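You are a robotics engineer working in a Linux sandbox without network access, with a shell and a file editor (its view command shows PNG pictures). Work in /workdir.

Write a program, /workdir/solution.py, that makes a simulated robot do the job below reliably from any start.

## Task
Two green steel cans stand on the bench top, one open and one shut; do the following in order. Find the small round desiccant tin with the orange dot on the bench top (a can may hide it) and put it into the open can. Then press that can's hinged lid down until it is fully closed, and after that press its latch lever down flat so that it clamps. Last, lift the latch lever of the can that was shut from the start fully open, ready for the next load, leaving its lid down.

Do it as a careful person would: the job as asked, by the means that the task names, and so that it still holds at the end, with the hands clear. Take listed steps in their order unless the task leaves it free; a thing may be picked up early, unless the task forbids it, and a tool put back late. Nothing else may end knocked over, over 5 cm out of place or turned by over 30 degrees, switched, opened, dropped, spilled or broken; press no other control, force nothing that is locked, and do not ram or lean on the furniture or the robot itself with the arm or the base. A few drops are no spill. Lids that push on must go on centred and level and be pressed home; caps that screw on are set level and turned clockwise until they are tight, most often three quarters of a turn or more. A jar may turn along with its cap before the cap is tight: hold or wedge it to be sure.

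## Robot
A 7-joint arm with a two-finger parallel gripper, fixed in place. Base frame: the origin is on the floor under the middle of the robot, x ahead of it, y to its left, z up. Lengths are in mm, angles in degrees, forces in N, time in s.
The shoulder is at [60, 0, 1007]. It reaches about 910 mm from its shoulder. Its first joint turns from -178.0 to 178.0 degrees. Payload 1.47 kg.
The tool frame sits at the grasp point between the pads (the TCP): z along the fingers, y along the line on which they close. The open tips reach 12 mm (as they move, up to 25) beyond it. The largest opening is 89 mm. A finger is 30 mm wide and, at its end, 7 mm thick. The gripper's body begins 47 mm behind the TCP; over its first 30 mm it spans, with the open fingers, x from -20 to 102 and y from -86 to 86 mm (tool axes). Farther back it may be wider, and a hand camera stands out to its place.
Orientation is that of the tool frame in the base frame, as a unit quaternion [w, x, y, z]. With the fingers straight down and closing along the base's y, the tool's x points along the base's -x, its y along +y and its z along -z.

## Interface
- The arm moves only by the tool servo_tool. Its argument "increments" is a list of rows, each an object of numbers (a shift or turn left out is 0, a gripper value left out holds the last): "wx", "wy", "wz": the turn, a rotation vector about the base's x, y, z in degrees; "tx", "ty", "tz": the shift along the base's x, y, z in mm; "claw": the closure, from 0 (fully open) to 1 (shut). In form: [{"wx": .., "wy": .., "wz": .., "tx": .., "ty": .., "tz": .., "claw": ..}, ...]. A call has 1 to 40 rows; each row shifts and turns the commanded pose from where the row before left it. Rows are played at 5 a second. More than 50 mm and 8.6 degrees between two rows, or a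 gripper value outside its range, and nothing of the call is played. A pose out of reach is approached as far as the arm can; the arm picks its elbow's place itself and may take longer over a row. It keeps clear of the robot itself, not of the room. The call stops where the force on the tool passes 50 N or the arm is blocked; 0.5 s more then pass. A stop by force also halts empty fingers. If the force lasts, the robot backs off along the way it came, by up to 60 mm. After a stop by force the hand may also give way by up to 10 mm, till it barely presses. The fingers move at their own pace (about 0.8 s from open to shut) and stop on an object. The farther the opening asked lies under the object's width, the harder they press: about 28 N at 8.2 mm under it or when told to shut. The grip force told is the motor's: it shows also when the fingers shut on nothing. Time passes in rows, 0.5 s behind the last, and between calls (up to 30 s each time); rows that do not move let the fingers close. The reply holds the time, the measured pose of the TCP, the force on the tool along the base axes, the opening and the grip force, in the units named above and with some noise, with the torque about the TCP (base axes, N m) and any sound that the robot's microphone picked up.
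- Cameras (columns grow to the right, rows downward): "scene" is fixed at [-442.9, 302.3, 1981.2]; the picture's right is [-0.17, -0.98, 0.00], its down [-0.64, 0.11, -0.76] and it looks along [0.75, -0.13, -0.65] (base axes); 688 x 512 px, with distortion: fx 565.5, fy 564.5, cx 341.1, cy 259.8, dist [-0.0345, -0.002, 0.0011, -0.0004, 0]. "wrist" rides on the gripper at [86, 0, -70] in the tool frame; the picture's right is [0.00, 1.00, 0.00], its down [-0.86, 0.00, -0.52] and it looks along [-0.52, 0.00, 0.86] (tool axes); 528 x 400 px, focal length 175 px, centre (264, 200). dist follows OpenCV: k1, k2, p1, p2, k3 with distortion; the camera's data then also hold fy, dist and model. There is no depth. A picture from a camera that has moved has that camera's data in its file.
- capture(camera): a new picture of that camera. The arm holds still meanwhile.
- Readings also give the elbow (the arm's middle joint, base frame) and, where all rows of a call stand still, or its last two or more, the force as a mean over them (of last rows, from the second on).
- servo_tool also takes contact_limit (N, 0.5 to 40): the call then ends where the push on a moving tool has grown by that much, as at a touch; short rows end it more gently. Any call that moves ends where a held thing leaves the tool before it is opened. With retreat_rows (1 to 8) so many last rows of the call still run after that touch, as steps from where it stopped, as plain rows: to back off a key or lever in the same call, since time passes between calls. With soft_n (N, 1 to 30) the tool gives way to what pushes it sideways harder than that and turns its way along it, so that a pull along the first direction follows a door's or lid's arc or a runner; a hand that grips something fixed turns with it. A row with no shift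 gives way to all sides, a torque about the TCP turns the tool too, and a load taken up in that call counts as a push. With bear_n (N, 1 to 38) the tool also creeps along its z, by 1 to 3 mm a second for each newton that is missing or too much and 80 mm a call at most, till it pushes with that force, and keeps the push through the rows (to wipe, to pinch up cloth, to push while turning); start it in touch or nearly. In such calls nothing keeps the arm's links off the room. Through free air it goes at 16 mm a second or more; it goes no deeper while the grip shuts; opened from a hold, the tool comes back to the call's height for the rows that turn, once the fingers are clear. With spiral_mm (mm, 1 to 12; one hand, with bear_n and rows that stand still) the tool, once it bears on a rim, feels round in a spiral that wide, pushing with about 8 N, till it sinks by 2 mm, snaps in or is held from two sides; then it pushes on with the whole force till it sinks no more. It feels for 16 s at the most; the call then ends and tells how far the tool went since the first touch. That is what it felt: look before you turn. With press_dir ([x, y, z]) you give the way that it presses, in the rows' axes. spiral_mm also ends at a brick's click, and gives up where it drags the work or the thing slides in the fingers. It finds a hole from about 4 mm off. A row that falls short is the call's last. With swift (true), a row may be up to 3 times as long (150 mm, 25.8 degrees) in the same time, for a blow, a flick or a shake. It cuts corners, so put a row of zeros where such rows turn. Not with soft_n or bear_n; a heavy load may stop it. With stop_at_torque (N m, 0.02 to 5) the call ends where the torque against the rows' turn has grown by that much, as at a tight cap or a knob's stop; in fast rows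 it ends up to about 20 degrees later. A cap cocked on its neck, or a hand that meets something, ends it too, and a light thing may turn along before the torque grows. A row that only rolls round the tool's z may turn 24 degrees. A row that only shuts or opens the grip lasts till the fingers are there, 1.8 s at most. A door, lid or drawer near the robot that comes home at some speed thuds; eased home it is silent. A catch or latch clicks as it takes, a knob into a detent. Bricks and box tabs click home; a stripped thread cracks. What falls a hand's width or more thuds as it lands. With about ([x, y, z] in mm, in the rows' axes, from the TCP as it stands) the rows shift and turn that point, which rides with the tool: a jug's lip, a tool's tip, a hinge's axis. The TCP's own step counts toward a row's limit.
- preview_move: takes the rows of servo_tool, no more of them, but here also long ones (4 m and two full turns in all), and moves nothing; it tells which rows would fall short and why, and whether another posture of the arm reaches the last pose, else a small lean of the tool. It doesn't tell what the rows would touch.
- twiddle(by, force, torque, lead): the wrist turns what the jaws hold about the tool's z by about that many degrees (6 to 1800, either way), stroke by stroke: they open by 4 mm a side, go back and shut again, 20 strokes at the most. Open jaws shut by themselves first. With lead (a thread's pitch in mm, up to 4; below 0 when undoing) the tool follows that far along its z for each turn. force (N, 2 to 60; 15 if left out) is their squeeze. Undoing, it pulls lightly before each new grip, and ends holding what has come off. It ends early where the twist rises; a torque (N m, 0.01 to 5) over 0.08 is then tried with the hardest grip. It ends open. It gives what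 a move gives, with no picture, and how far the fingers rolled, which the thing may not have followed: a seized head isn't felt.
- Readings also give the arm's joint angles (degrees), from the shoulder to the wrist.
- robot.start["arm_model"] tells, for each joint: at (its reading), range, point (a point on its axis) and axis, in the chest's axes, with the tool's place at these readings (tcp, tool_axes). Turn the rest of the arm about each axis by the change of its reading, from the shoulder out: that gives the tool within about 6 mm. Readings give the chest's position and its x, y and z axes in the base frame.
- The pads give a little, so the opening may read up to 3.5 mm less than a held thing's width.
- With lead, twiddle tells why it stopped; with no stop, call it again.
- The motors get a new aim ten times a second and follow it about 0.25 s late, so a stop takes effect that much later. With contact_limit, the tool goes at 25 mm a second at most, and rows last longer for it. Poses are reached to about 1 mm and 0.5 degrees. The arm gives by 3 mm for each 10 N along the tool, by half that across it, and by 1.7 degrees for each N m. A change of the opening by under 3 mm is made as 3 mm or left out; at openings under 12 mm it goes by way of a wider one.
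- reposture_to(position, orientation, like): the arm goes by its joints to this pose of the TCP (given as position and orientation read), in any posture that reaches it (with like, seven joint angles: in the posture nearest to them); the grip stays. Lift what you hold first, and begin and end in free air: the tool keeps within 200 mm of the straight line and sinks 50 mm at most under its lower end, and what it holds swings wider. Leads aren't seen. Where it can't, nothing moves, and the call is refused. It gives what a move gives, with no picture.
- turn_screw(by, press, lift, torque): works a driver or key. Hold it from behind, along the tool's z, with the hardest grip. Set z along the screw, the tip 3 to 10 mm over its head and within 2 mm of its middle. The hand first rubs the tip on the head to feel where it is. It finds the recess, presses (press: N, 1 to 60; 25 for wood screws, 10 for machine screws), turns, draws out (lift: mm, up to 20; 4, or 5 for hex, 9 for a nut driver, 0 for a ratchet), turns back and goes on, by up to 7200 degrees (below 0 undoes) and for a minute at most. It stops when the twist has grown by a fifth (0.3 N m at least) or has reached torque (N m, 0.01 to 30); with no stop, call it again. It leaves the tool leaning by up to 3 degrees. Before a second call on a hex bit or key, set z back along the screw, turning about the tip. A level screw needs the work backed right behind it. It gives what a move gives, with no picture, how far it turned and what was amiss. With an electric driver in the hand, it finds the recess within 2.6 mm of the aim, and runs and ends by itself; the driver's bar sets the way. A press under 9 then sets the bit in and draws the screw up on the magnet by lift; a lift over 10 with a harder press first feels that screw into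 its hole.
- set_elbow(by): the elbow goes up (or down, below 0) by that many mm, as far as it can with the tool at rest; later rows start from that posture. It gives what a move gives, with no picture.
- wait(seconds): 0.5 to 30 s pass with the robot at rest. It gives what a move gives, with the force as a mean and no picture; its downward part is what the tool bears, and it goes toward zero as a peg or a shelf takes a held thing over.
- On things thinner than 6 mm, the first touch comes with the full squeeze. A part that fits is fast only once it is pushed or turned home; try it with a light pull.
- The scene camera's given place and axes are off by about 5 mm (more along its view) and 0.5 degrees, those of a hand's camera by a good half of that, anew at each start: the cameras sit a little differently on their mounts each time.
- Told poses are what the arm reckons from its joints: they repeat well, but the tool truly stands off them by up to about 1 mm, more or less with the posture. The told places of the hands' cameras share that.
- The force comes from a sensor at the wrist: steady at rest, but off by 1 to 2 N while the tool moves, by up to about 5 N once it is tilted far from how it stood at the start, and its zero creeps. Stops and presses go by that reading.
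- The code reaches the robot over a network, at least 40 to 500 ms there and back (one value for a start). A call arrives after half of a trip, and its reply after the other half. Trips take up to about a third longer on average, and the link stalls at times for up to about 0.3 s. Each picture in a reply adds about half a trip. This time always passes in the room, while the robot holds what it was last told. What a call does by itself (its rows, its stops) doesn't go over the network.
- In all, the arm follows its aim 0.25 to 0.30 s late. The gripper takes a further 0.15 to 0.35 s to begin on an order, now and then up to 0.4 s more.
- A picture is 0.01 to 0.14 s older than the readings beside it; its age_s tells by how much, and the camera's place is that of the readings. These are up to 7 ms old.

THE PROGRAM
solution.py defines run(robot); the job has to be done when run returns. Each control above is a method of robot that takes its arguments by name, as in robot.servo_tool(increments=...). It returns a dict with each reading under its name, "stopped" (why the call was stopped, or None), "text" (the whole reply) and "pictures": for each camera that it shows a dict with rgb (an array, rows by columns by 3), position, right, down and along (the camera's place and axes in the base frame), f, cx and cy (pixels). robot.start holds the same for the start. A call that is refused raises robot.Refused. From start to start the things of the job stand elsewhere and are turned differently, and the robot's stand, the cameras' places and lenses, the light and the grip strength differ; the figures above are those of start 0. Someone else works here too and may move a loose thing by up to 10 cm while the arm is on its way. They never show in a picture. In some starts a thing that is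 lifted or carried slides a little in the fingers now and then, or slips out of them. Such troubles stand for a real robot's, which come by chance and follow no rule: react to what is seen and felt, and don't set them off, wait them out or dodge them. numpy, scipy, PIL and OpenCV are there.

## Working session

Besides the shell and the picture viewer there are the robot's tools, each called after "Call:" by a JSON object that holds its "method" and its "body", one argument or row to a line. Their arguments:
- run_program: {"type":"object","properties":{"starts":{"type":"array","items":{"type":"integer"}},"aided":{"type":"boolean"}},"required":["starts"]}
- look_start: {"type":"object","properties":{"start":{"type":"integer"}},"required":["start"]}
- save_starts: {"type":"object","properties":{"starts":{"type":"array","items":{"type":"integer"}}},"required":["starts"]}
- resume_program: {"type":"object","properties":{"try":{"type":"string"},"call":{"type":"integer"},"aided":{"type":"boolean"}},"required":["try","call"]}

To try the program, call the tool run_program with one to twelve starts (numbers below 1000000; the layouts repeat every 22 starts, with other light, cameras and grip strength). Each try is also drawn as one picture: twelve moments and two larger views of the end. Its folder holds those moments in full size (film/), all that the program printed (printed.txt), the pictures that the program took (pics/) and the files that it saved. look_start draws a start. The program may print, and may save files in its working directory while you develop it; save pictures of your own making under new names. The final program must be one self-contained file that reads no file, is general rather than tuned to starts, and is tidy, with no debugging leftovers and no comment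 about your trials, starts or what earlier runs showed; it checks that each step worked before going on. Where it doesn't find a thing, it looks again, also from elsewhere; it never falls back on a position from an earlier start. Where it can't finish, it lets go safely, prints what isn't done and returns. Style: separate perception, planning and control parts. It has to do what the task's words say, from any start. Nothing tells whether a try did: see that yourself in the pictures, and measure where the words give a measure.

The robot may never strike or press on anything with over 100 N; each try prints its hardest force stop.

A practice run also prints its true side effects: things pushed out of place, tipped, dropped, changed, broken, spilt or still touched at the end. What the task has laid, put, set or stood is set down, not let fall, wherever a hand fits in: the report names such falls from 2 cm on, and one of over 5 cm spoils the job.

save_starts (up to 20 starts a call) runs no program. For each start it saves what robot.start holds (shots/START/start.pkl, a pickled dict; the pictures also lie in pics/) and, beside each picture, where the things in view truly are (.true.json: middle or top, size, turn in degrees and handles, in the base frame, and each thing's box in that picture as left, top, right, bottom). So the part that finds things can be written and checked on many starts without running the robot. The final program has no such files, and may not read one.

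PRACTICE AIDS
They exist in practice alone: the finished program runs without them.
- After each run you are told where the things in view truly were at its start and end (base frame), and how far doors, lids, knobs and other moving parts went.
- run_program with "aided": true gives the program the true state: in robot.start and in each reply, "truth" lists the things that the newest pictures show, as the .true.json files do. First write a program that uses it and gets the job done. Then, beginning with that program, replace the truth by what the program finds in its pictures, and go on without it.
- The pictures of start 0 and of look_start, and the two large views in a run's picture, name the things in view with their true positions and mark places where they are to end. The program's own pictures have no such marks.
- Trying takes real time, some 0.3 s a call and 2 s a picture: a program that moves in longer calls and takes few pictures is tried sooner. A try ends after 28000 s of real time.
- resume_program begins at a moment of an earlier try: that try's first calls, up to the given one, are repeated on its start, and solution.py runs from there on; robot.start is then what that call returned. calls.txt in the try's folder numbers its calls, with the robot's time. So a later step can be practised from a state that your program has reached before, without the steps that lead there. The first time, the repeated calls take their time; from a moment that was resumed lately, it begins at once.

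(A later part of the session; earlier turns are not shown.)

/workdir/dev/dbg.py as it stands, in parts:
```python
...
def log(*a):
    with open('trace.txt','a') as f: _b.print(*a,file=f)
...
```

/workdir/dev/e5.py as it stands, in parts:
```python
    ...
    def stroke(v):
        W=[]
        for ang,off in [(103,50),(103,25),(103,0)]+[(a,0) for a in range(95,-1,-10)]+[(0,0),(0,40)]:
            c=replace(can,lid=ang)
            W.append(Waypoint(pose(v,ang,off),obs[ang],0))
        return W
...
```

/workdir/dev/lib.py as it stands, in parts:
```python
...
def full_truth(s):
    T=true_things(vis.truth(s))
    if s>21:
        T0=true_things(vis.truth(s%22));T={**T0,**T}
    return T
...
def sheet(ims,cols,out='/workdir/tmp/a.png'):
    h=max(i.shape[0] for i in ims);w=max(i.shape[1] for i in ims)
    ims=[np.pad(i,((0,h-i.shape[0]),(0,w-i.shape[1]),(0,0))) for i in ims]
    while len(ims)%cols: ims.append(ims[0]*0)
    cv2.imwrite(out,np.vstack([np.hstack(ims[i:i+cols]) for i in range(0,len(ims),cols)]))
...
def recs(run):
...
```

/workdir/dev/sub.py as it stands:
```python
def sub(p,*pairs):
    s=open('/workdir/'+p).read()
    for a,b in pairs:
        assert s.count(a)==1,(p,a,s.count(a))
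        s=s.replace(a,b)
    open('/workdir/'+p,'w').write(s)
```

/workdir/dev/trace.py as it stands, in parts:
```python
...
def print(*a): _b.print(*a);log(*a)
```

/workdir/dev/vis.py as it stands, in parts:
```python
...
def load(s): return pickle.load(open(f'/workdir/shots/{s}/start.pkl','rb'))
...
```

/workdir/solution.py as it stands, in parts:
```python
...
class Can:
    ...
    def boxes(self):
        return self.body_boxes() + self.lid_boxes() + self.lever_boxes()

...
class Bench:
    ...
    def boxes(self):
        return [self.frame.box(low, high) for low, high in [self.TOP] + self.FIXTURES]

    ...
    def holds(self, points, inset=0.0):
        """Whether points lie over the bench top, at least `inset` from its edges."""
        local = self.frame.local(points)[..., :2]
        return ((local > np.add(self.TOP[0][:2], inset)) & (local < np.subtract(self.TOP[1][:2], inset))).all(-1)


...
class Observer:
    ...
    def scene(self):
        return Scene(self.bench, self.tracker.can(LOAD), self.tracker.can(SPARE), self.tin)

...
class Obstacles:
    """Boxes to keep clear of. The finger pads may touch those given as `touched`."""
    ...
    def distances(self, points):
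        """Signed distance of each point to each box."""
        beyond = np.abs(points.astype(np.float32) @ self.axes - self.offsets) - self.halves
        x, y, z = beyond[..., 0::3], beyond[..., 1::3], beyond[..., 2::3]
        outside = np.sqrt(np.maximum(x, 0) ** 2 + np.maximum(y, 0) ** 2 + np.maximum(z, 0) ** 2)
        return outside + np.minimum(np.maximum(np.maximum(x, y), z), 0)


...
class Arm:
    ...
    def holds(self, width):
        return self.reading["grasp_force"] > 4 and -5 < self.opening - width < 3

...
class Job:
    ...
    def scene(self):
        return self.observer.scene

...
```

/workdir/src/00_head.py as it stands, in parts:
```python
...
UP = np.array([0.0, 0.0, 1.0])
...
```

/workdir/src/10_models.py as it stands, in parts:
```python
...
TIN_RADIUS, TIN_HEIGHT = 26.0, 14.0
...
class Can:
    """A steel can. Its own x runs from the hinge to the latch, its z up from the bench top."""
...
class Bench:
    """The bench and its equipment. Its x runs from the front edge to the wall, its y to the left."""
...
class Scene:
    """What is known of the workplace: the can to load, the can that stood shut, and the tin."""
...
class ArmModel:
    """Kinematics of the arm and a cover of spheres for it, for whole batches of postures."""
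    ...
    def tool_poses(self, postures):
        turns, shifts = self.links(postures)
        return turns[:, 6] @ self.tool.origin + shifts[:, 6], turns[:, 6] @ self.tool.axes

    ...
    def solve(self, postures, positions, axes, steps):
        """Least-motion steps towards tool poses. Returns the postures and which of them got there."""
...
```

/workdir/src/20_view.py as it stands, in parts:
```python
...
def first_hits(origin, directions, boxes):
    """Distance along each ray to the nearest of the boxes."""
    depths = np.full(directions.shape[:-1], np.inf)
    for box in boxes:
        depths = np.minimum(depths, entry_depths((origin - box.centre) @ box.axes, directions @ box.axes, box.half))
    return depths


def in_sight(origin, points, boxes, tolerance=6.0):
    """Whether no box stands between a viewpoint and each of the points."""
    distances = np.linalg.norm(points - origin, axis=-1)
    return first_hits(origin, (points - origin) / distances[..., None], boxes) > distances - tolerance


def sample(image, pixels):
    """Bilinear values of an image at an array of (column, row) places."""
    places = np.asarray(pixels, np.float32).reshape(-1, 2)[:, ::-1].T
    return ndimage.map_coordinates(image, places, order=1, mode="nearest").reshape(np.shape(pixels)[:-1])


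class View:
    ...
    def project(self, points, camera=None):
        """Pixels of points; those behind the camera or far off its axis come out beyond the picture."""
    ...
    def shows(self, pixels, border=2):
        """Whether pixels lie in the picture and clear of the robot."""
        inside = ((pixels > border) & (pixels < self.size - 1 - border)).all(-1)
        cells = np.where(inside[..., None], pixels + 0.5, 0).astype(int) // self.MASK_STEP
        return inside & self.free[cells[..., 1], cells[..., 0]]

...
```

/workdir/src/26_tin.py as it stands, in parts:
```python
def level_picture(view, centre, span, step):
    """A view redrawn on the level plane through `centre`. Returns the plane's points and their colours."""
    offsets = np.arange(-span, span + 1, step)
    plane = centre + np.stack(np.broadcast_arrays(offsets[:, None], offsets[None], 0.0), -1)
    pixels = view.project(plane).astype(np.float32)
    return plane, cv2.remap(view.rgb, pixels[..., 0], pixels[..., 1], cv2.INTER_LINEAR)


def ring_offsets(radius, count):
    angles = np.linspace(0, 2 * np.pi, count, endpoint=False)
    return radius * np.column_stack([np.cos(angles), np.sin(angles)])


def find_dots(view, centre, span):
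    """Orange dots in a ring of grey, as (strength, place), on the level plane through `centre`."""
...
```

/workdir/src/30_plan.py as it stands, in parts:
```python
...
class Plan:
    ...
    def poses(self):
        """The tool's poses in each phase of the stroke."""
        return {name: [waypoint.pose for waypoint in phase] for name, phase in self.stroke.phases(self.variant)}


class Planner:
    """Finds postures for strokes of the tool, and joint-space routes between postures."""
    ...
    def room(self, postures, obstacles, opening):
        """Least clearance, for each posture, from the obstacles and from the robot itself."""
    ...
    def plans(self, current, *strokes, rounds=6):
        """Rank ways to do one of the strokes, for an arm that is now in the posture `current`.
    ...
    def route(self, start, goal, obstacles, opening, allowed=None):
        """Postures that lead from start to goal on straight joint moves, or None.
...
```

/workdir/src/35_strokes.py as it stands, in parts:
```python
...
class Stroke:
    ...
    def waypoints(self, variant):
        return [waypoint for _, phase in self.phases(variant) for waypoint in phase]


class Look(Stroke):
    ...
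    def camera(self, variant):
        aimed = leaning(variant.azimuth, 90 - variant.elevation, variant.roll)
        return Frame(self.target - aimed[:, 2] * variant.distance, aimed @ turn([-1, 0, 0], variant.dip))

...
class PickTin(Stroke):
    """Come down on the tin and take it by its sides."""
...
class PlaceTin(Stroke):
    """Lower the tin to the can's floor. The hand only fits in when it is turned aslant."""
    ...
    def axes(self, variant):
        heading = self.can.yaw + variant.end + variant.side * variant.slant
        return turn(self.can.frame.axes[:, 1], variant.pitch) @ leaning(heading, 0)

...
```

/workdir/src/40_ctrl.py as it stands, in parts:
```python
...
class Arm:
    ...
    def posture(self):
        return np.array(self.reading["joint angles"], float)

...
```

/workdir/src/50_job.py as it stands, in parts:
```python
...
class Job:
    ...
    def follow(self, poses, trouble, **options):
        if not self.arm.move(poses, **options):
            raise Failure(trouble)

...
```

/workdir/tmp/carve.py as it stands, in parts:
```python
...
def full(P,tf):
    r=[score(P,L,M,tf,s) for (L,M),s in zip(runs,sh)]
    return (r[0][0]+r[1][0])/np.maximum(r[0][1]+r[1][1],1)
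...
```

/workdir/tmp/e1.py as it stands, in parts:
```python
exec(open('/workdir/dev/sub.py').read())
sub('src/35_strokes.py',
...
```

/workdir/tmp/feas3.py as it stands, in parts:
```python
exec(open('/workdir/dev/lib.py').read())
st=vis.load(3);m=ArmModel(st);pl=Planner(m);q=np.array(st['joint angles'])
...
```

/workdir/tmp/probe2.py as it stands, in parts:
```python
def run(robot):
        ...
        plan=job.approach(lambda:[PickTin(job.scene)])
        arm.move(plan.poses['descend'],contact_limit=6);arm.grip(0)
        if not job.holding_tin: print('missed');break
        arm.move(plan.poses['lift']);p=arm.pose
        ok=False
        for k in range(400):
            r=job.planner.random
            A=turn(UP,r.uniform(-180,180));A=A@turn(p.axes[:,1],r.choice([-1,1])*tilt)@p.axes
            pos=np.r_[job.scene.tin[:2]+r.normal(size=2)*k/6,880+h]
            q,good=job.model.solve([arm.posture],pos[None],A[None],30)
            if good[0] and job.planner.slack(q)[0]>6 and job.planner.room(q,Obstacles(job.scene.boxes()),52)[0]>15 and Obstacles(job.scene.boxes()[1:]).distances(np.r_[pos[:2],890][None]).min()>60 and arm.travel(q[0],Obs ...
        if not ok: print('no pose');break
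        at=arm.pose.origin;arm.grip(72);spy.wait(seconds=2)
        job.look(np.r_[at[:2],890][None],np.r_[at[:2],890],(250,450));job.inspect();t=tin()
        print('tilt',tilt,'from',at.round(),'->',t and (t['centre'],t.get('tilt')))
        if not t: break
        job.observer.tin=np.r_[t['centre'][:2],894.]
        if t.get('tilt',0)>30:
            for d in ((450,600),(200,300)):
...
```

Call:
{"method": "run_program", "body": {
  "starts": [11,18,13],
  "aided": true
}}

```text
start 11: the program ran to its end; ended at 70 s after 38 calls; force stops 0; side effects: desiccant on the floor; desiccant was dropped, not set down; orange-dot desiccant tin was let fall 110 cm into its place; picture: runs/024_start11/film.png
truly, at the start (base frame, mm): orange-dot desiccant tin middle [667.0, -129.0, 887.0], turned 36.0 degrees; waiting unmarked steel can top [410.0, 279.0, 883.0], turned 13.0 degrees; can lid middle [454.0, 93.0, 1209.0], turned to 103.0 degrees (shut 0.0, open 103.0); can latch middle [461.0, 62.0, 1401.0], turned to 70.0 degrees (shut 0.0, open 70.0); can latch middle [220.0, 502.0, 1022.0], turned to -0.0 degrees (shut 0.0, open 70.0); waiting unmarked steel can middle [409.0, 283.0, 971.0], turned 13.0 degrees
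truly, at the end (base frame, mm): orange-dot desiccant tin middle [427.0, -108.0, 7.0], turned -105.0 degrees; waiting unmarked steel can top [410.0, 279.0, 883.0], turned 13.0 degrees; can lid middle [454.0, 93.0, 1209.0], turned to 103.0 degrees (shut 0.0, open 103.0); can latch middle [461.0, 62.0, 1401.0], turned to 70.0 degrees (shut 0.0, open 70.0); can latch middle [220.0, 502.0, 1022.0], turned to -0.0 degrees (shut 0.0, open 70.0); right bench drawer middle [565.0, 141.0, 752.0], slid to 0.0 (shut 0.0, open 360.0); waiting unmarked steel can middle [409.0, 283.0, 971.0], turned 13.0 degrees
truly, parts that move: can lid turns from 0 (shut) to 103 (open) degrees: 103 at the start, 103 to 103 on the way, 103 at the end; can latch turns from 0 (shut) to 70 (open) degrees: 70 at the start, 70 to 70 on the way, 70 at the end; can latch turns from 0 (shut) to 70 (open) degrees: -0 at the start, -0 to -0 on the way, -0 at the end; can lid turns from 0 (shut) to 103 (open) degrees: 103 at the start, 103 to 103 on the way, 103 at the end; can lid turns from 0 (shut) to 103 (open) degrees: -0 at the start, -0 to -0 on the way, -0 at the end; right bench drawer slides from 0 (shut) to 360 (open) mm: 0 at the start, 0 to 0 on the way, 0 at the end
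tilt 15 from [ 437. -113. 1130.] -> ([427.0, -108.0, 7.0], 0)
missed

start 18: the program ran to its end; ended at 53 s after 30 calls; force stops 0; side effects: desiccant is still touched; picture: runs/024_start18/film.png
truly, at the start (base frame, mm): orange-dot desiccant tin middle [773.0, -21.0, 887.0], turned -115.0 degrees; waiting unmarked steel can top [440.0, 317.0, 883.0], turned -48.0 degrees; can lid middle [298.0, 190.0, 1209.0], turned to 103.0 degrees (shut 0.0, open 103.0); can latch middle [274.0, 169.0, 1401.0], turned to 70.0 degrees (shut 0.0, open 70.0); can latch middle [326.0, 467.0, 1022.0], turned to -0.0 degrees (shut 0.0, open 70.0); waiting unmarked steel can middle [443.0, 320.0, 971.0], turned -48.0 degrees
truly, at the end (base frame, mm): orange-dot desiccant tin middle [767.0, -22.0, 937.0], turned -114.0 degrees; can lid middle [298.0, 190.0, 1209.0], turned to 103.0 degrees (shut 0.0, open 103.0); can latch middle [274.0, 169.0, 1401.0], turned to 70.0 degrees (shut 0.0, open 70.0); can latch middle [326.0, 467.0, 1022.0], turned to -0.0 degrees (shut 0.0, open 70.0); brass cartridge middle [885.0, 164.0, 893.0], turned 48.0 degrees; brass cartridge middle [901.0, 179.0, 893.0], turned 48.0 degrees; right bench drawer middle [671.0, 105.0, 752.0], slid to 0.0 (shut 0.0, open 360.0); brass cartridge middle [916.0, 195.0, 893.0], turned 48.0 degrees; brass cartridge middle [1042.0, 38.0, 893.0], turned 48.0 degrees; brass cartridge middle [1027.0, 23.0, 893.0], turned 48.0 degrees; brass cartridge middle [931.0, 210.0, 893.0], turned 48.0 degrees; brass cartridge middle [946.0, 225.0, 893.0], turned 48.0 degrees; brass cartridge middle [1057.0, 53.0, 893.0], turned 48.0 degrees; brass cartridge middle [1073.0, 68.0, 893.0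], turned 48.0 degrees; part-filled wooden tray middle [962.0, 240.0, 893.0], turned -45.0 degrees; brass cartridge middle [977.0, 256.0, 893.0], turned 48.0 degrees
truly, parts that move: can lid turns from 0 (shut) to 103 (open) degrees: 103 at the start, 103 to 103 on the way, 103 at the end; can latch turns from 0 (shut) to 70 (open) degrees: 70 at the start, 70 to 70 on the way, 70 at the end; can latch turns from 0 (shut) to 70 (open) degrees: -0 at the start, -0 to -0 on the way, -0 at the end; can lid turns from 0 (shut) to 103 (open) degrees: 103 at the start, 103 to 103 on the way, 103 at the end; can lid turns from 0 (shut) to 103 (open) degrees: -0 at the start, -0 to -0 on the way, -0 at the end; right bench drawer slides from 0 (shut) to 360 (open) mm: 0 at the start, 0 to 0 on the way, 0 at the end
no pose

start 13: the program ran to its end; ended at 44 s after 23 calls; force stops 0; side effects: none; picture: runs/024_start13/film.png
truly, at the start (base frame, mm): orange-dot desiccant tin middle [727.0, -16.0, 887.0], turned -131.0 degrees; waiting unmarked steel can top [522.0, 209.0, 883.0], turned -153.0 degrees; can lid middle [437.0, 380.0, 1209.0], turned to 103.0 degrees (shut 0.0, open 103.0); can latch middle [422.0, 408.0, 1401.0], turned to 70.0 degrees (shut 0.0, open 70.0); can latch middle [255.0, 467.0, 1022.0], turned to -0.0 degrees (shut 0.0, open 70.0); waiting unmarked steel can middle [524.0, 205.0, 971.0], turned -153.0 degrees
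truly, at the end (base frame, mm): orange-dot desiccant tin middle [654.0, 38.0, 887.0], turned -132.0 degrees; waiting unmarked steel can top [522.0, 209.0, 883.0], turned -153.0 degrees; can lid middle [437.0, 380.0, 1209.0], turned to 103.0 degrees (shut 0.0, open 103.0); can latch middle [422.0, 408.0, 1401.0], turned to 70.0 degrees (shut 0.0, open 70.0); can latch middle [255.0, 467.0, 1022.0], turned to -0.0 degrees (shut 0.0, open 70.0); brass cartridge middle [815.0, 164.0, 893.0], turned 48.0 degrees; brass cartridge middle [830.0, 179.0, 893.0], turned 48.0 degrees; right bench drawer middle [600.0, 105.0, 752.0], slid to 0.0 (shut 0.0, open 360.0); brass cartridge middle [845.0, 195.0, 893.0], turned 48.0 degrees; brass cartridge middle [971.0, 38.0, 893.0], turned 48.0 degrees; brass cartridge middle [956.0, 23.0, 893.0], turned 48.0 degrees; brass cartridge middle [860.0, 210.0, 893.0], turned 48.0 degrees; brass cartridge middle [987.0, 53.0, 893.0], turned 48.0 degrees; brass cartridge middle [876.0, 225.0, 893.0], turned 48.0 degrees; brass cartridge middle [1002.0, 68.0, 893.0], turned 48.0 degrees; part-filled wooden tray middle [891.0, 240.0, 893.0], turned -45.0 degrees
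truly, parts that move: can lid turns from 0 (shut) to 103 (open) degrees: 103 at the start, 103 to 103 on the way, 103 at the end; can latch turns from 0 (shut) to 70 (open) degrees: 70 at the start, 70 to 70 on the way, 70 at the end; can latch turns from 0 (shut) to 70 (open) degrees: -0 at the start, -0 to -0 on the way, -0 at the end; can lid turns from 0 (shut) to 103 (open) degrees: 103 at the start, 103 to 103 on the way, 103 at the end; can lid turns from 0 (shut) to 103 (open) degrees: -0 at the start, -0 to -0 on the way, -0 at the end; right bench drawer slides from 0 (shut) to 360 (open) mm: 0 at the start, 0 to 0 on the way, 0 at the end
missed
```

```bash
cd /workdir && python3 - <<'EOF'
exec(open('/workdir/dev/sub.py').read())
sub('tmp/probe2.py',('''Obstacles(job.scene.boxes()[1:]).distances(np.r_[pos[:2],890][None]).min()>60''','''job.scene.bench.holds(pos,90) and Obstacles(job.scene.boxes()[1:]).distances(np.r_[pos[:2],925][None]).min()>60'''),
('size=2)*k/6','size=2)*k/3'))
EOF
cat src/*.py dev/dbg.py dev/trace.py tmp/probe2.py > solution.py
```

```text
(no output)
```

Call:
{"method": "run_program", "body": {
  "starts": [11,18,2],
  "aided": true
}}

```text
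start 11: the program crashed; ended at 113 s after 70 calls; force stops 0; side effects: desiccant was dropped, not set down; orange-dot desiccant tin was let fall 16 cm into its place; picture: runs/025_start11/film.png
truly, at the start (base frame, mm): orange-dot desiccant tin middle [667.0, -129.0, 887.0], turned 36.0 degrees; waiting unmarked steel can top [410.0, 279.0, 883.0], turned 13.0 degrees; can lid middle [454.0, 93.0, 1209.0], turned to 103.0 degrees (shut 0.0, open 103.0); can latch middle [461.0, 62.0, 1401.0], turned to 70.0 degrees (shut 0.0, open 70.0); can latch middle [220.0, 502.0, 1022.0], turned to -0.0 degrees (shut 0.0, open 70.0); waiting unmarked steel can middle [409.0, 283.0, 971.0], turned 13.0 degrees
truly, at the end (base frame, mm): orange-dot desiccant tin middle [887.0, 80.0, 913.0], turned 167.0 degrees; waiting unmarked steel can top [410.0, 279.0, 883.0], turned 13.0 degrees; can lid middle [454.0, 93.0, 1209.0], turned to 103.0 degrees (shut 0.0, open 103.0); can latch middle [461.0, 62.0, 1401.0], turned to 70.0 degrees (shut 0.0, open 70.0); can latch middle [220.0, 502.0, 1022.0], turned to -0.0 degrees (shut 0.0, open 70.0); brass cartridge middle [921.0, 58.0, 893.0], turned 48.0 degrees; brass cartridge middle [936.0, 73.0, 893.0], turned 48.0 degrees; brass cartridge middle [779.0, 199.0, 893.0], turned 48.0 degrees; brass cartridge middle [951.0, 89.0, 893.0], turned 48.0 degrees; brass cartridge middle [966.0, 104.0, 893.0], turned 48.0 degrees; brass cartridge middle [810.0, 230.0, 893.0], turned 48.0 degrees; brass cartridge middle [795.0, 215.0, 893.0], turned 48.0 degrees; brass cartridge middle [982.0, 119.0, 893.0], turned 48.0 degrees; brass cartridge middle [997.0, 134.0, 893.0], turned 48.0 degrees; brass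 cartridge middle [840.0, 260.0, 893.0], turned 48.0 degrees; full wooden tray middle [997.0, 134.0, 893.0], turned -45.0 degrees
truly, parts that move: can lid turns from 0 (shut) to 103 (open) degrees: 103 at the start, 103 to 103 on the way, 103 at the end; can latch turns from 0 (shut) to 70 (open) degrees: 70 at the start, 70 to 70 on the way, 70 at the end; can latch turns from 0 (shut) to 70 (open) degrees: -0 at the start, -0 to -0 on the way, -0 at the end; can lid turns from 0 (shut) to 103 (open) degrees: 103 at the start, 103 to 103 on the way, 103 at the end; can lid turns from 0 (shut) to 103 (open) degrees: -0 at the start, -0 to -0 on the way, -0 at the end; right bench drawer slides from 0 (shut) to 360 (open) mm: 0 at the start, 0 to 0 on the way, 0 at the end
tilt 15 from [ 698.  -42. 1130.] -> ([702.0, -40.0, 887.0], 0)
tilt 35 from [ 707.  -41. 1130.] -> ([799.0, 22.0, 887.0], 0)
tilt 60 from [ 801.   23. 1079.] -> ([887.0, 80.0, 913.0], 150)
Traceback (most recent call last):
  File "solution.py", line 2040, in run
    job.approach(lambda:[PickTin(job.scene)])
    ~~~~~~~~~~~~^^^^^^^^^^^^^^^^^^^^^^^^^^^^^
  File "solution.py", line 1706, in approach
    plan = self.go_to(strokes, self.scene.boxes() + list(more))
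  File "solution.py", line 1690, in go_to
    raise Failure("no way was found for the arm")
<run_path>.Failure: no way was found for the arm

start 18: the program ran to its end; ended at 140 s after 88 calls; force stops 0; side effects: desiccant was dropped, not set down; orange-dot desiccant tin was let fall 20 cm into its place; picture: runs/025_start18/film.png
truly, at the start (base frame, mm): orange-dot desiccant tin middle [773.0, -21.0, 887.0], turned -115.0 degrees; waiting unmarked steel can top [440.0, 317.0, 883.0], turned -48.0 degrees; can lid middle [298.0, 190.0, 1209.0], turned to 103.0 degrees (shut 0.0, open 103.0); can latch middle [274.0, 169.0, 1401.0], turned to 70.0 degrees (shut 0.0, open 70.0); can latch middle [326.0, 467.0, 1022.0], turned to -0.0 degrees (shut 0.0, open 70.0); waiting unmarked steel can middle [443.0, 320.0, 971.0], turned -48.0 degrees
truly, at the end (base frame, mm): orange-dot desiccant tin middle [809.0, 22.0, 887.0], turned -13.0 degrees; can lid middle [298.0, 190.0, 1209.0], turned to 103.0 degrees (shut 0.0, open 103.0); can latch middle [274.0, 169.0, 1401.0], turned to 70.0 degrees (shut 0.0, open 70.0); can latch middle [326.0, 467.0, 1022.0], turned to -0.0 degrees (shut 0.0, open 70.0); brass cartridge middle [885.0, 164.0, 893.0], turned 48.0 degrees; brass cartridge middle [901.0, 179.0, 893.0], turned 48.0 degrees; brass cartridge middle [916.0, 195.0, 893.0], turned 48.0 degrees; brass cartridge middle [931.0, 210.0, 893.0], turned 48.0 degrees; brass cartridge middle [1042.0, 38.0, 893.0], turned 48.0 degrees; brass cartridge middle [1027.0, 23.0, 893.0], turned 48.0 degrees; brass cartridge middle [946.0, 225.0, 893.0], turned 48.0 degrees; right bench drawer middle [671.0, 105.0, 752.0], slid to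 0.0 (shut 0.0, open 360.0); brass cartridge middle [1073.0, 68.0, 893.0], turned 48.0 degrees; part-filled wooden tray middle [962.0, 240.0, 893.0], turned -45.0 degrees; brass cartridge middle [1057.0, 53.0, 893.0], turned 48.0 degrees; brass cartridge middle [977.0, 256.0, 893.0], turned 48.0 degrees
truly, parts that move: can lid turns from 0 (shut) to 103 (open) degrees: 103 at the start, 103 to 103 on the way, 103 at the end; can latch turns from 0 (shut) to 70 (open) degrees: 70 at the start, 70 to 70 on the way, 70 at the end; can latch turns from 0 (shut) to 70 (open) degrees: -0 at the start, -0 to -0 on the way, -0 at the end; can lid turns from 0 (shut) to 103 (open) degrees: 103 at the start, 103 to 103 on the way, 103 at the end; can lid turns from 0 (shut) to 103 (open) degrees: -0 at the start, -0 to -0 on the way, -0 at the end; right bench drawer slides from 0 (shut) to 360 (open) mm: 0 at the start, 0 to 0 on the way, 0 at the end
tilt 15 from [ 785.  -10. 1130.] -> ([830.0, 13.0, 887.0], 0)
tilt 35 from [ 815.    2. 1129.] -> ([828.0, 1.0, 887.0], 0)
tilt 60 from [ 827.   -1. 1079.] -> ([809.0, 22.0, 887.0], 180)

start 2: the program ran to its end; ended at 69 s after 41 calls; force stops 0; side effects: desiccant was dropped, not set down; orange-dot desiccant tin was let fall 22 cm into its place; picture: runs/025_start2/film.png
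truly, at the start (base frame, mm): orange-dot desiccant tin middle [668.0, -12.0, 887.0], turned 76.0 degrees; can lid middle [562.0, -27.0, 1209.0], turned to 103.0 degrees (shut 0.0, open 103.0); can latch middle [583.0, -50.0, 1401.0], turned to 70.0 degrees (shut 0.0, open 70.0); can latch middle [220.0, 432.0, 1022.0], turned to -0.0 degrees (shut 0.0, open 70.0); waiting unmarked steel can middle [431.0, 118.0, 971.0], turned 42.0 degrees
truly, at the end (base frame, mm): orange-dot desiccant tin middle [650.0, -9.0, 887.0], turned 139.0 degrees; can lid middle [562.0, -27.0, 1209.0], turned to 103.0 degrees (shut 0.0, open 103.0); can latch middle [583.0, -50.0, 1401.0], turned to 70.0 degrees (shut 0.0, open 70.0); can latch middle [220.0, 432.0, 1022.0], turned to -0.0 degrees (shut 0.0, open 70.0); brass cartridge middle [779.0, 129.0, 893.0], turned 48.0 degrees; brass cartridge middle [795.0, 144.0, 893.0], turned 48.0 degrees; right bench drawer middle [565.0, 70.0, 752.0], slid to 0.0 (shut 0.0, open 360.0); brass cartridge middle [810.0, 159.0, 893.0], turned 48.0 degrees; waiting unmarked steel can middle [431.0, 118.0, 971.0], turned 42.0 degrees; brass cartridge middle [936.0, 3.0, 893.0], turned 48.0 degrees; brass cartridge middle [825.0, 175.0, 893.0], turned 48.0 degrees; brass cartridge middle [921.0, -13.0, 893.0], turned 48.0 degrees; brass cartridge middle [840.0, 190.0, 893.0], turned 48.0 degrees; brass cartridge middle [966.0, 33.0, 893.0], turned 48.0 degrees; brass cartridge middle [951.0, 18.0, 893.0], turned 48.0 degrees; part-filled wooden tray middle [856.0, 205.0, 893.0], turned -45.0 degrees
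truly, parts that move: can lid turns from 0 (shut) to 103 (open) degrees: 103 at the start, 103 to 103 on the way, 103 at the end; can latch turns from 0 (shut) to 70 (open) degrees: 70 at the start, 70 to 70 on the way, 70 at the end; can latch turns from 0 (shut) to 70 (open) degrees: -0 at the start, -0 to -0 on the way, -0 at the end; can lid turns from 0 (shut) to 103 (open) degrees: 103 at the start, 103 to 103 on the way, 103 at the end; can lid turns from 0 (shut) to 103 (open) degrees: -0 at the start, -0 to -0 on the way, -0 at the end; right bench drawer slides from 0 (shut) to 360 (open) mm: 0 at the start, 0 to 0 on the way, 0 at the end
tilt 15 from [ 676.   -1. 1130.] -> ([650.0, -9.0, 887.0], 180)
```

```bash
cd /workdir && ls runs/025_start18/pics runs/025_start2/pics | grep png | tr '\n' ' '; cat > tmp/v1.py <<'EOF'
exec(open('/workdir/dev/lib.py').read())
ims=[]
for run,tin in (('025_start18',[809,22,894.]),('025_start2',[650,-9,894.])):
    R=list(recs(run))
    for o,V,T in R[-4:]:
        for v in V:
            plane,col=level_picture(v,np.array(tin),70,0.7)
            im=np.clip(col*200,0,255).astype(np.uint8)[:,:,::-1].copy()
            cv2.putText(im,'%s %s %.0f'%(v.id,v.name,np.linalg.norm(v.camera.origin-tin)),(3,12),0,.4,(0,255,255))
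            ims.append(im)
sheet(ims,4)
EOF
python3 tmp/v1.py
```

```text
000_scene.png 000_wrist.png 009_wrist.png 010_scene.png 012_wrist.png 013_scene.png 014_wrist.png 015_scene.png 028_wrist.png 029_scene.png 042_wrist.png 043_scene.png 048_wrist.png 049_scene.png 062_wrist.png 063_scene.png 072_wrist.png 073_scene.png 087_wrist.png 088_scene.png 090_wrist.png 091_scene.png 094_wrist.png 095_scene.png 102_wrist.png 103_scene.png 000_scene.png 000_wrist.png 003_wrist.png 004_scene.png 006_wrist.png 007_scene.png 008_wrist.png 009_scene.png 019_wrist.png 020_scene.png 035_wrist.png 036_scene.png 038_wrist.png 039_scene.png 041_wrist.png 042_scene.png 045_wrist.png 046_scene.png 
```

View /workdir/tmp/a.png

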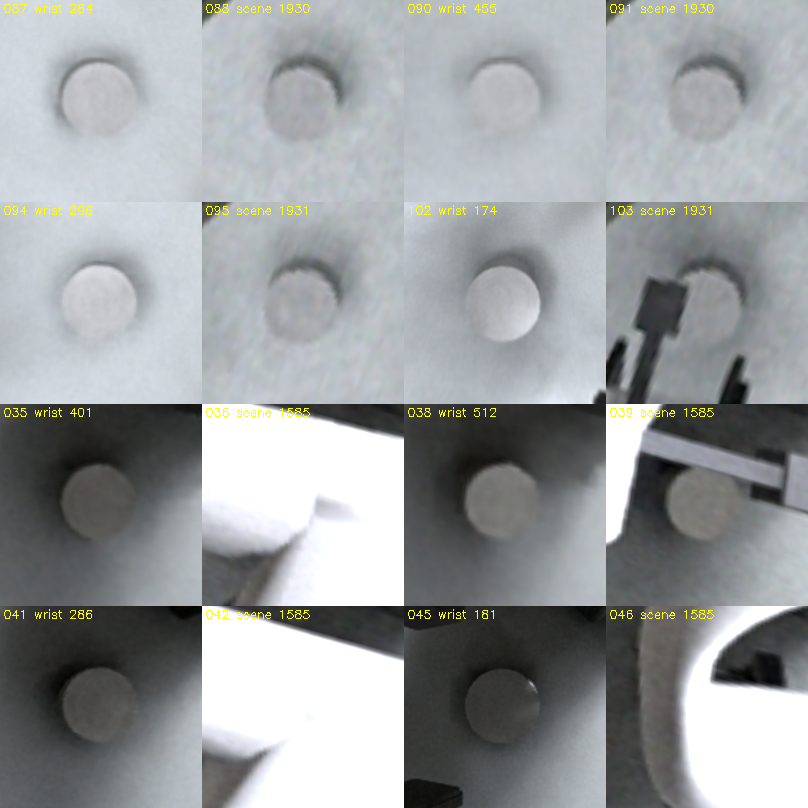

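```bash
cd /workdir && cat > tmp/carry.py <<'EOF'
exec(open('/workdir/dev/lib.py').read())
def scenes():
    for s in range(22):
        T=full_truth(s)
        if s==3: T['open']=Can(473.8,-284.4,-59.3,103,70);T['shut']=Can(670,200,180)
        if 'tin' not in T or 'shut' not in T:
            import re
            print(s,'missing',T.keys());continue
        st=vis.load(s);m=ArmModel(st)
        yield s,st,m,Scene(Bench(T['shut']),T['open'],T['shut'],np.r_[T['tin'][:2],894.])
def stats(m,sc,q0,route,axis):
    Q=np.vstack([np.linspace(a,b,20) for a,b in zip([q0]+route,route)]);P,A=m.tool_poses(Q)
    tilt=np.degrees(np.arccos(np.clip((A@axis)[:,2],-1,1)))
    over=np.isfinite(np.array([first_hits(p,-UP[None],sc.bench.boxes()[1:4]+sc.bench.boxes()[5:]+sc.spare_can.boxes())[0] for p in P]))
    return 'n %d zmax %.0f tilt %.0f (end %.0f) len %.0f over %.2f inset %s'%(len(route),P[:,2].max(),tilt.max(),tilt[-1],np.linalg.norm(np.diff(P,axis=0),axis=1).sum(),over.mean(),[i for i in(0,30,60,90,120) if sc.bench.holds(P,i).all()][-1:])
if __name__=='__main__':
  for s,st,m,sc in scenes():
    pl=Planner(m);q=np.array(st['joint angles'])
    p=pl.plans(q,PickTin(sc))[0];_,_,Q=pl.follow([p.posture],[p.stroke.waypoints(p.variant)]);axis=p.poses['lift'][0].axes[2]
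    g=pl.plans(Q[0],PlaceTin(sc,axis))[0];t=time.time()
    r=pl.route(Q[0],g.posture,Obstacles(sc.boxes()),52,lambda Q:sc.bench.holds(m.tool_poses(Q)[0],30))
    print(s,'lean %.0f'%p.variant.lean,'%.1fs'%(time.time()-t),r and stats(m,sc,Q[0],r,axis),flush=True)
EOF
python3 tmp/carry.py
```

```text
0 lean 12 0.3s n 2 zmax 1462 tilt 41 (end 7) len 1142 over 0.00 inset [30]
1 lean 11 0.0s n 1 zmax 1137 tilt 6 (end 6) len 457 over 0.00 inset [120]
2 lean 21 1.2s None
3 lean 30 0.1s n 2 zmax 1137 tilt 29 (end 19) len 423 over 0.00 inset [90]
4 lean 9 0.1s n 2 zmax 1137 tilt 4 (end 4) len 510 over 0.00 inset [60]
5 lean -0 0.0s n 2 zmax 1137 tilt 5 (end 0) len 372 over 0.00 inset [60]
6 lean -0 0.1s n 2 zmax 1143 tilt 4 (end 1) len 324 over 0.00 inset [60]
7 lean 14 0.1s n 2 zmax 1137 tilt 13 (end 7) len 457 over 0.00 inset [90]
8 lean -0 0.1s n 2 zmax 1137 tilt 18 (end 0) len 479 over 0.00 inset [90]
9 lean 24 0.1s n 2 zmax 1137 tilt 15 (end 14) len 485 over 0.00 inset [90]
10 lean -6 0.0s n 1 zmax 1150 tilt 7 (end 4) len 524 over 0.00 inset [120]
11 lean 0 1.1s n 3 zmax 1539 tilt 72 (end 1) len 1235 over 0.00 inset [0]
12 lean 29 1.0s n 4 zmax 1595 tilt 61 (end 19) len 1346 over 0.00 inset [30]
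13 lean 0 0.1s n 3 zmax 1139 tilt 13 (end 0) len 465 over 0.00 inset [120]
14 lean -0 0.1s n 2 zmax 1137 tilt 11 (end 0) len 498 over 0.00 inset [90]
15 lean 13 1.0s n 4 zmax 1546 tilt 67 (end 6) len 1220 over 0.00 inset [90]
16 lean 28 1.1s None
17 lean -0 0.1s n 2 zmax 1137 tilt 14 (end 0) len 374 over 0.00 inset [120]
18 lean 7 2.3s n 9 zmax 1556 tilt 76 (end 10) len 1748 over 0.10 inset [60]
19 lean 23 0.3s n 3 zmax 1527 tilt 51 (end 16) len 1141 over 0.00 inset [30]
20 lean 0 0.1s n 2 zmax 1137 tilt 3 (end 0) len 404 over 0.00 inset [30]
21 lean 4 1.4s n 4 zmax 1538 tilt 77 (end 2) len 1249 over 0.00 inset [30]
```

```bash
cd /workdir && cat > tmp/carry2.py <<'EOF'
__name__='x';exec(open('/workdir/tmp/carry.py').read())
def distinct(P,n,d=25):
    out=[]
    for p in P:
        if all(np.abs(p.posture-o.posture).max()>d for o in out): out.append(p)
        if len(out)==n: break
    return out
for s,st,m,sc in scenes():
    if s not in (0,2,11,12,15,16,18,19,21): continue
    pl=Planner(m);q=np.array(st['joint angles']);ob=Obstacles(sc.boxes())
    A=distinct(pl.plans(q,PickTin(sc)),25);B=distinct(pl.plans(q,PlaceTin(sc,UP)),25)
    res=[]
    for a in A:
        h=a.poses['hover'][0];qa=a.posture[None]
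        for z in (1030,1085,1140):
            qa,ok=m.solve(qa,np.r_[h.origin[:2],z][None],h.axes[None],6)
        if not ok[0]: qa=a.posture[None]
        for b in B:
            Q=np.linspace(qa[0],b.posture,25);r=pl.room(Q,ob,52).min()
            res.append((r,a.score,b.score,a.room,b.room,a.posture.round(),b.posture.round()))
    good=[r for r in res if r[0]>5]
    print(s,len(A),len(B),'best scores %.0f %.0f'%(A[0].score,B[0].score),'direct pairs',len(good),'best gap %.0f'%max(r[0] for r in res),max(good,key=lambda r:r[1]+r[2],default=None),flush=True)
EOF
python3 tmp/carry2.py; cat > tmp/top.py <<'EOF'
__name__='x';exec(open('/workdir/tmp/carry.py').read())
ims=[]
for s,st,m,sc in scenes():
    if s not in (0,2,11,12,15,16,18,19,21): continue
    im=np.full((330,330,3),255,np.uint8)
    px=lambda p:(int(200-p[1]/4),int(290-p[0]/4))
    for k,b in enumerate(sc.boxes()):
        C=np.array([b.centre+b.axes@(b.half*[i,j,l]) for i in(-1,1) for j in(-1,1) for l in(-1,1)])
        cv2.polylines(im,[cv2.convexHull(np.array([px(c) for c in C]))],True,(150,150,150) if k<12 else (0,0,255) if C[:,2].max()>1200 else (0,110,0))
    cv2.circle(im,px(sc.tin),6,(0,140,255),-1);cv2.circle(im,px(m.shoulder),12,(255,0,0),1);cv2.putText(im,str(s),(5,20),0,.6,(0,0,0));ims.append(im)
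sheet(ims,3)
EOF
python3 tmp/top.py
```

```text
0 19 3 best scores 61 60 direct pairs 6 best gap 24 (np.float64(11.548065185546875), 61.08146383465592, 46.892377710330024, 21.553955078125, 8.377552032470703, array([ -4.,  52.,  39.,  48., -31.,  75.,   3.]), array([-98., -61.,  63.,  62.,  71., 127., 106.]))
2 13 25 best scores 53 74 direct pairs 1 best gap 25 (np.float64(24.607715606689453), 42.97785566669862, 59.3981004856119, 29.268753051757812, 8.965778350830078, array([ 144.,  -61., -114.,   46.,  -30.,  102., -104.]), array([-35., -10.,  37.,  96.,  16.,  99.,  80.]))
11 25 25 best scores 72 72 direct pairs 1 best gap 11 (np.float64(11.473123550415039), 67.29421801706076, 60.143329946335356, 34.67437744140625, 8.781696319580078, array([ 133.,  -36., -127.,   80.,  -34.,   76.,   71.]), array([-36., -10.,  68.,  92.,   6.,  93., 138.]))
12 9 25 best scores 49 73 direct pairs 26 best gap 65 (np.float64(36.28569030761719), 45.216364627465204, 63.691079103882075, 30.85366439819336, 8.624042510986328, array([ 146.,  -64., -105.,   60.,  -62.,   67.,    4.]), array([ -9., -13.,  32., 100.,   7.,  91.,  84.]))
15 25 25 best scores 60 73 direct pairs 26 best gap 66 (np.float64(5.135954856872559), 56.56093818145469, 64.7389976044292, 36.05560302734375, 8.624011993408203, array([ 152.,  -47., -138.,   62.,  -29.,   63.,   -1.]), array([ -2., -20.,  33., 105.,  11.,  92.,  85.]))
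16 11 25 best scores 53 71 direct pairs 6 best gap 27 (np.float64(26.878664016723633), 41.24337194221802, 60.606930270001, 20.659793853759766, 8.624011993408203, array([ 132.,  -64., -112.,   50.,  -23.,   91.,  -88.]), array([-16.,  18.,  42.,  70., -11.,  96., 135.]))
18 25 1 best scores 66 55 direct pairs 0 best gap -36 None
19 20 25 best scores 54 70 direct pairs 44 best gap 67 (np.float64(34.32483673095703), 48.8509073287809, 61.08597657266424, 35.76324462890625, 8.624011993408203, array([ 139.,  -58., -123.,   56.,  -35.,   61.,  -23.]), array([ -7.,  18.,  46.,  71., -12.,  96., 144.]))
21 25 25 best scores 72 73 direct pairs 18 best gap 27 (np.float64(6.290836334228516), 67.69323822389303, 63.71352081345927, 18.65353012084961, 8.781818389892578, array([ 120.,  -51.,  -93.,   90.,  -45.,   91., -126.]), array([11., -9., 18., 98., -1., 88., 93.]))
```

View /workdir/tmp/a.png

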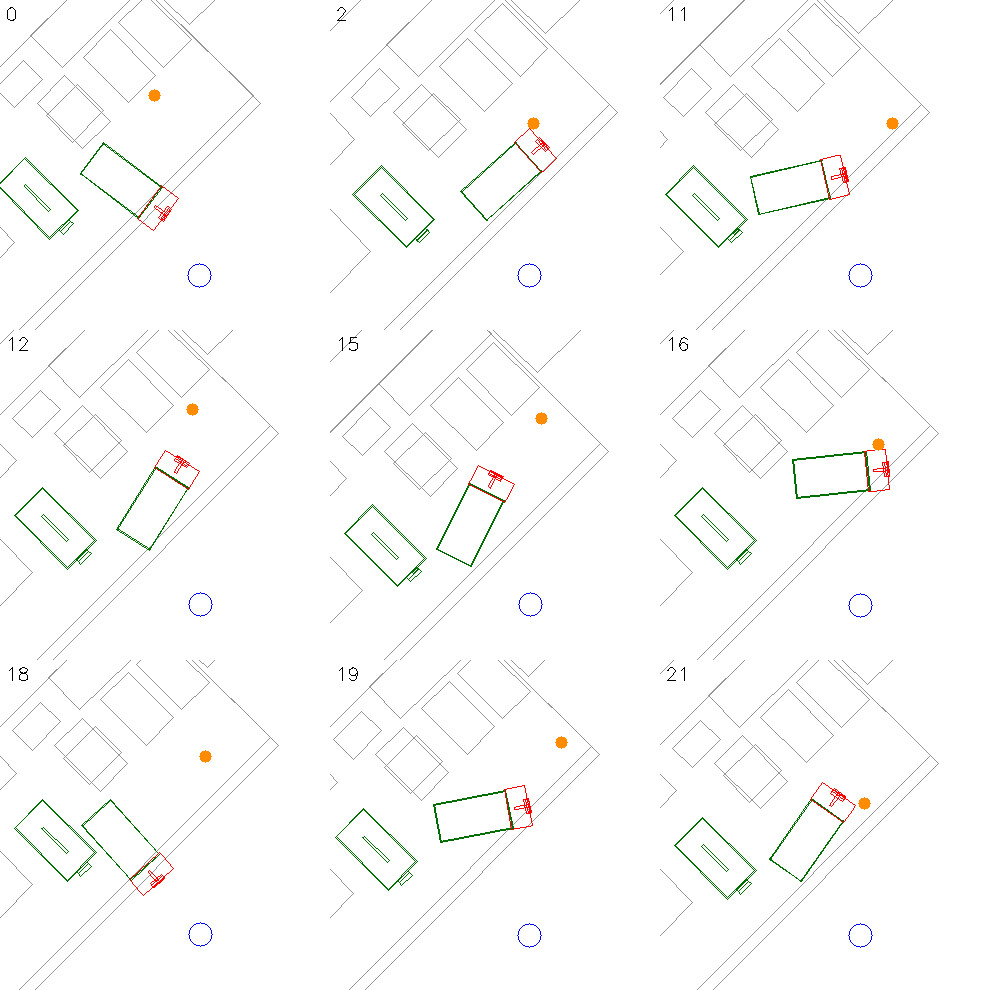

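```bash
cd /workdir && python3 - <<'EOF'
s=open('/workdir/src/26_tin.py').read().strip('\n')
s+='''


def find_discs(view, centre, span):
    """Plain grey discs of the tin's size, as (strength, place): an upturned tin shows no dot.

    The tin is lighter or warmer than its ground, and its edge is sharp all round.
    """
    step = 2.0
    plane, colours = level_picture(view, centre, span, step)
    red, green, blue = cv2.split(cv2.GaussianBlur(colours, (0, 0), 1.5 / step))
    total = red + green + blue + 0.15
    warmth = (red - blue) / total
    tone = np.log(total) + 3 * warmth

    def shifted(offset):
        return cv2.warpAffine(tone, np.c_[np.eye(2), -offset / step], tone.shape[::-1])

    edges = np.zeros_like(tone)
    for way in ring_offsets(1.0, 24):
        deep, inner, outer = (shifted(way * (TIN_RADIUS + d)) for d in (-11, -3, 3))
        edges += np.clip((inner - outer - np.abs(deep - inner)) / 0.06, -1, 1) / 24
    discs = []
    for peak in np.argwhere((edges == ndimage.maximum_filter(edges, 15)) & (edges > 0.2)):
        face = (peak + np.vstack([ring_offsets(radius / step, 12) for radius in (13, 20)]))[:, ::-1]
        near = tuple(slice(max(k - 3, 0), k + 4) for k in peak)
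        share = np.clip(edges[near] - 0.8 * edges[tuple(peak)], 0, None)
        if abs(np.median(sample(warmth, face))) < 0.07:
            discs.append((float(edges[tuple(peak)]), np.average(plane[near].reshape(-1, 3), 0, share.ravel())))
    return discs


'''
open('/workdir/src/26_tin.py','w').write(s)
EOF
cat > tmp/d1.py <<'EOF'
exec(open('/workdir/dev/lib.py').read())
import os
out=[]
runs=[p.split('/')[-2] for p in sorted(glob.glob('/workdir/runs/*/rec.pkl'))]
print(runs)
for run in runs:
    if run[:3] not in sys.argv[1].split(','): continue
    for k,(o,V,T) in enumerate(recs(run)):
        for v in V:
            if v.name=='scene' and k%3 and run[:3]!='025': continue
            c=np.array([600,0,894.]);t=time.time();sc=o.scene.boxes()
            ok=lambda p:o.bench.holds(p) and in_sight(v.camera.origin,p[None],sc)[0] and v.shows(v.project(p))
            D=[d for d in find_discs(v,c,900) if ok(d[1])];dt=time.time()-t
            dots=[d[1] for d in find_dots(v,c,900) if ok(d[1])]
            def crop(p): return np.clip(level_picture(v,p,50,1)[1]*200,0,255).astype(np.uint8)[:,:,::-1].copy()
            for s_,p in D: out.append((run,v.id,v.name,s_,p,min([np.linalg.norm(p-d) for d in dots]+[999]),np.linalg.norm(p-v.camera.origin),crop(p),Obstacles(sc[1:]).distances(p[None]).min()))
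            for d in dots:
                if all(np.linalg.norm(p-d)>15 for _,p in D): out.append((run,v.id,v.name,0,d,0,np.linalg.norm(d-v.camera.origin),crop(d),99))
print(dt);pickle.dump(out,open('/workdir/tmp/discs.pkl','wb'))
T=[r for r in out if r[5]<15];F=sorted([r for r in out if r[5]>=15],key=lambda r:-r[3])
for n in('wrist','scene'): print(n,'dot-up scores',np.percentile([r[3] for r in T if r[2]==n],[5,15,25,50,75])*100,'offset',np.percentile([r[5] for r in T if r[2]==n and r[3]],[50,90]))
ims=[]
for r in F[:80]:
    im=r[7];cv2.putText(im,'%s %s%s'%(r[0][1:3]+r[0][9:].rjust(3),r[1],r[2][0]),(1,10),0,.35,(0,255,255));cv2.putText(im,'%.2f %.0f %.0f'%(r[3],r[6],r[8]),(1,97),0,.35,(0,255,255));ims.append(im)
print(len(F));sheet(ims,10)
EOF
timeout 560 python3 tmp/d1.py 021,023,025,019
```

```text
['018_start11', '018_start12', '018_start14', '018_start15', '018_start16', '018_start17', '019_start18', '019_start19', '019_start20', '019_start21', '019_start22', '019_start35', '021_start18', '021_start3', '023_start11', '023_start12', '023_start35', '023_start7', '024_start11', '024_start13', '024_start18', '025_start18', '025_start2']
0.39133167266845703
wrist dot-up scores [  0.   0.   0.  78. 100.] offset [1.  2.3]
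scene dot-up scores [ 0.   0.   0.  33.  64.8] offset [1.1 1.3]
5904
```

View /workdir/tmp/a.png

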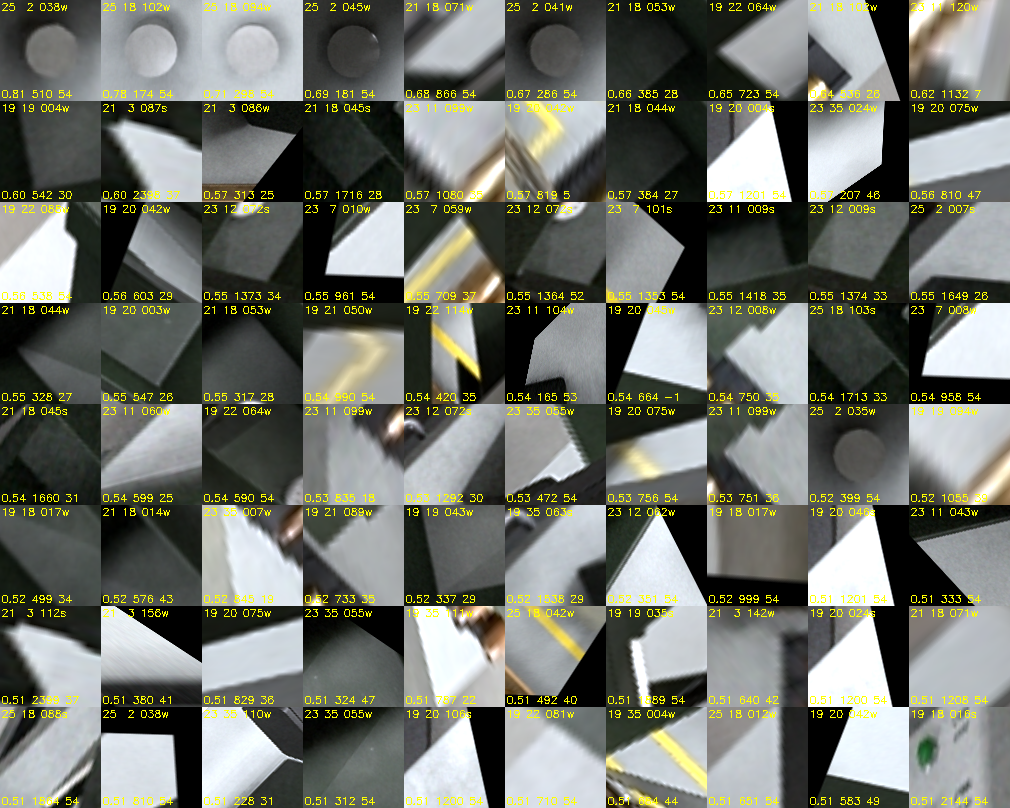

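```bash
cd /workdir && python3 - <<'EOF'
s=open('/workdir/src/26_tin.py').read()
a=s.index('def find_discs')
s=s[:a]+'''def find_discs(view, centre, span):
    """Plain grey discs of the tin's size, as (strength, place): an upturned tin shows no dot.

    The tin is lighter or warmer than its ground, so that the tone rises towards its middle all round its edge.
    """
    step, ways = 2.0, ring_offsets(1.0, 32).astype(np.float32)
    plane, colours = level_picture(view, centre, span, step)
    red, green, blue = cv2.split(cv2.GaussianBlur(colours, (0, 0), 2.0 / step))
    total = red + green + blue + 0.15
    warmth = (red - blue) / total
    slope_x, slope_y = np.gradient(np.log(total) + 3 * warmth, step)
    steepness = np.hypot(slope_x, slope_y) + 0.002
    roundness = np.zeros_like(total)
    for x, y in ways:
        facing = np.maximum(-(x * slope_x + y * slope_y) - 1.5 * np.abs(x * slope_y - y * slope_x), 0) / steepness
        for radius, weight in ((TIN_RADIUS, 1), (TIN_RADIUS - 8, -0.5), (TIN_RADIUS + 9, -0.5)):
            shift = np.c_[np.eye(2), np.array([y, x]) * -radius / step]
            roundness += weight / len(ways) * cv2.warpAffine(facing, shift, facing.shape[::-1])
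    discs = []
    for peak in np.argwhere((roundness == ndimage.maximum_filter(roundness, 15)) & (roundness > 0.15)):
        here, near = tuple(peak), tuple(slice(max(k - 3, 0), k + 4) for k in peak)
        share = np.maximum(roundness[near] - 0.8 * roundness[here], 0)
        if abs(np.median(sample(warmth, (peak + ways * 20 / step)[:, ::-1]))) < 0.07:
            discs.append((float(roundness[here]), np.average(plane[near].reshape(-1, 3), 0, share.ravel())))
    return discs


'''
open('/workdir/src/26_tin.py','w').write(s)
EOF
timeout 570 python3 tmp/d1.py 021,023,025,019
```

```text
['018_start11', '018_start12', '018_start14', '018_start15', '018_start16', '018_start17', '019_start18', '019_start19', '019_start20', '019_start21', '019_start22', '019_start35', '021_start18', '021_start3', '023_start11', '023_start12', '023_start35', '023_start7', '024_start11', '024_start13', '024_start18', '025_start18', '025_start2']
0.5873599052429199
wrist dot-up scores [ 0.  18.3 21.6 52.4 69.4] offset [ 1.  13.9]
scene dot-up scores [ 1.6 17.2 20.3 39.8 56.5] offset [ 1.1 13.2]
6864
```

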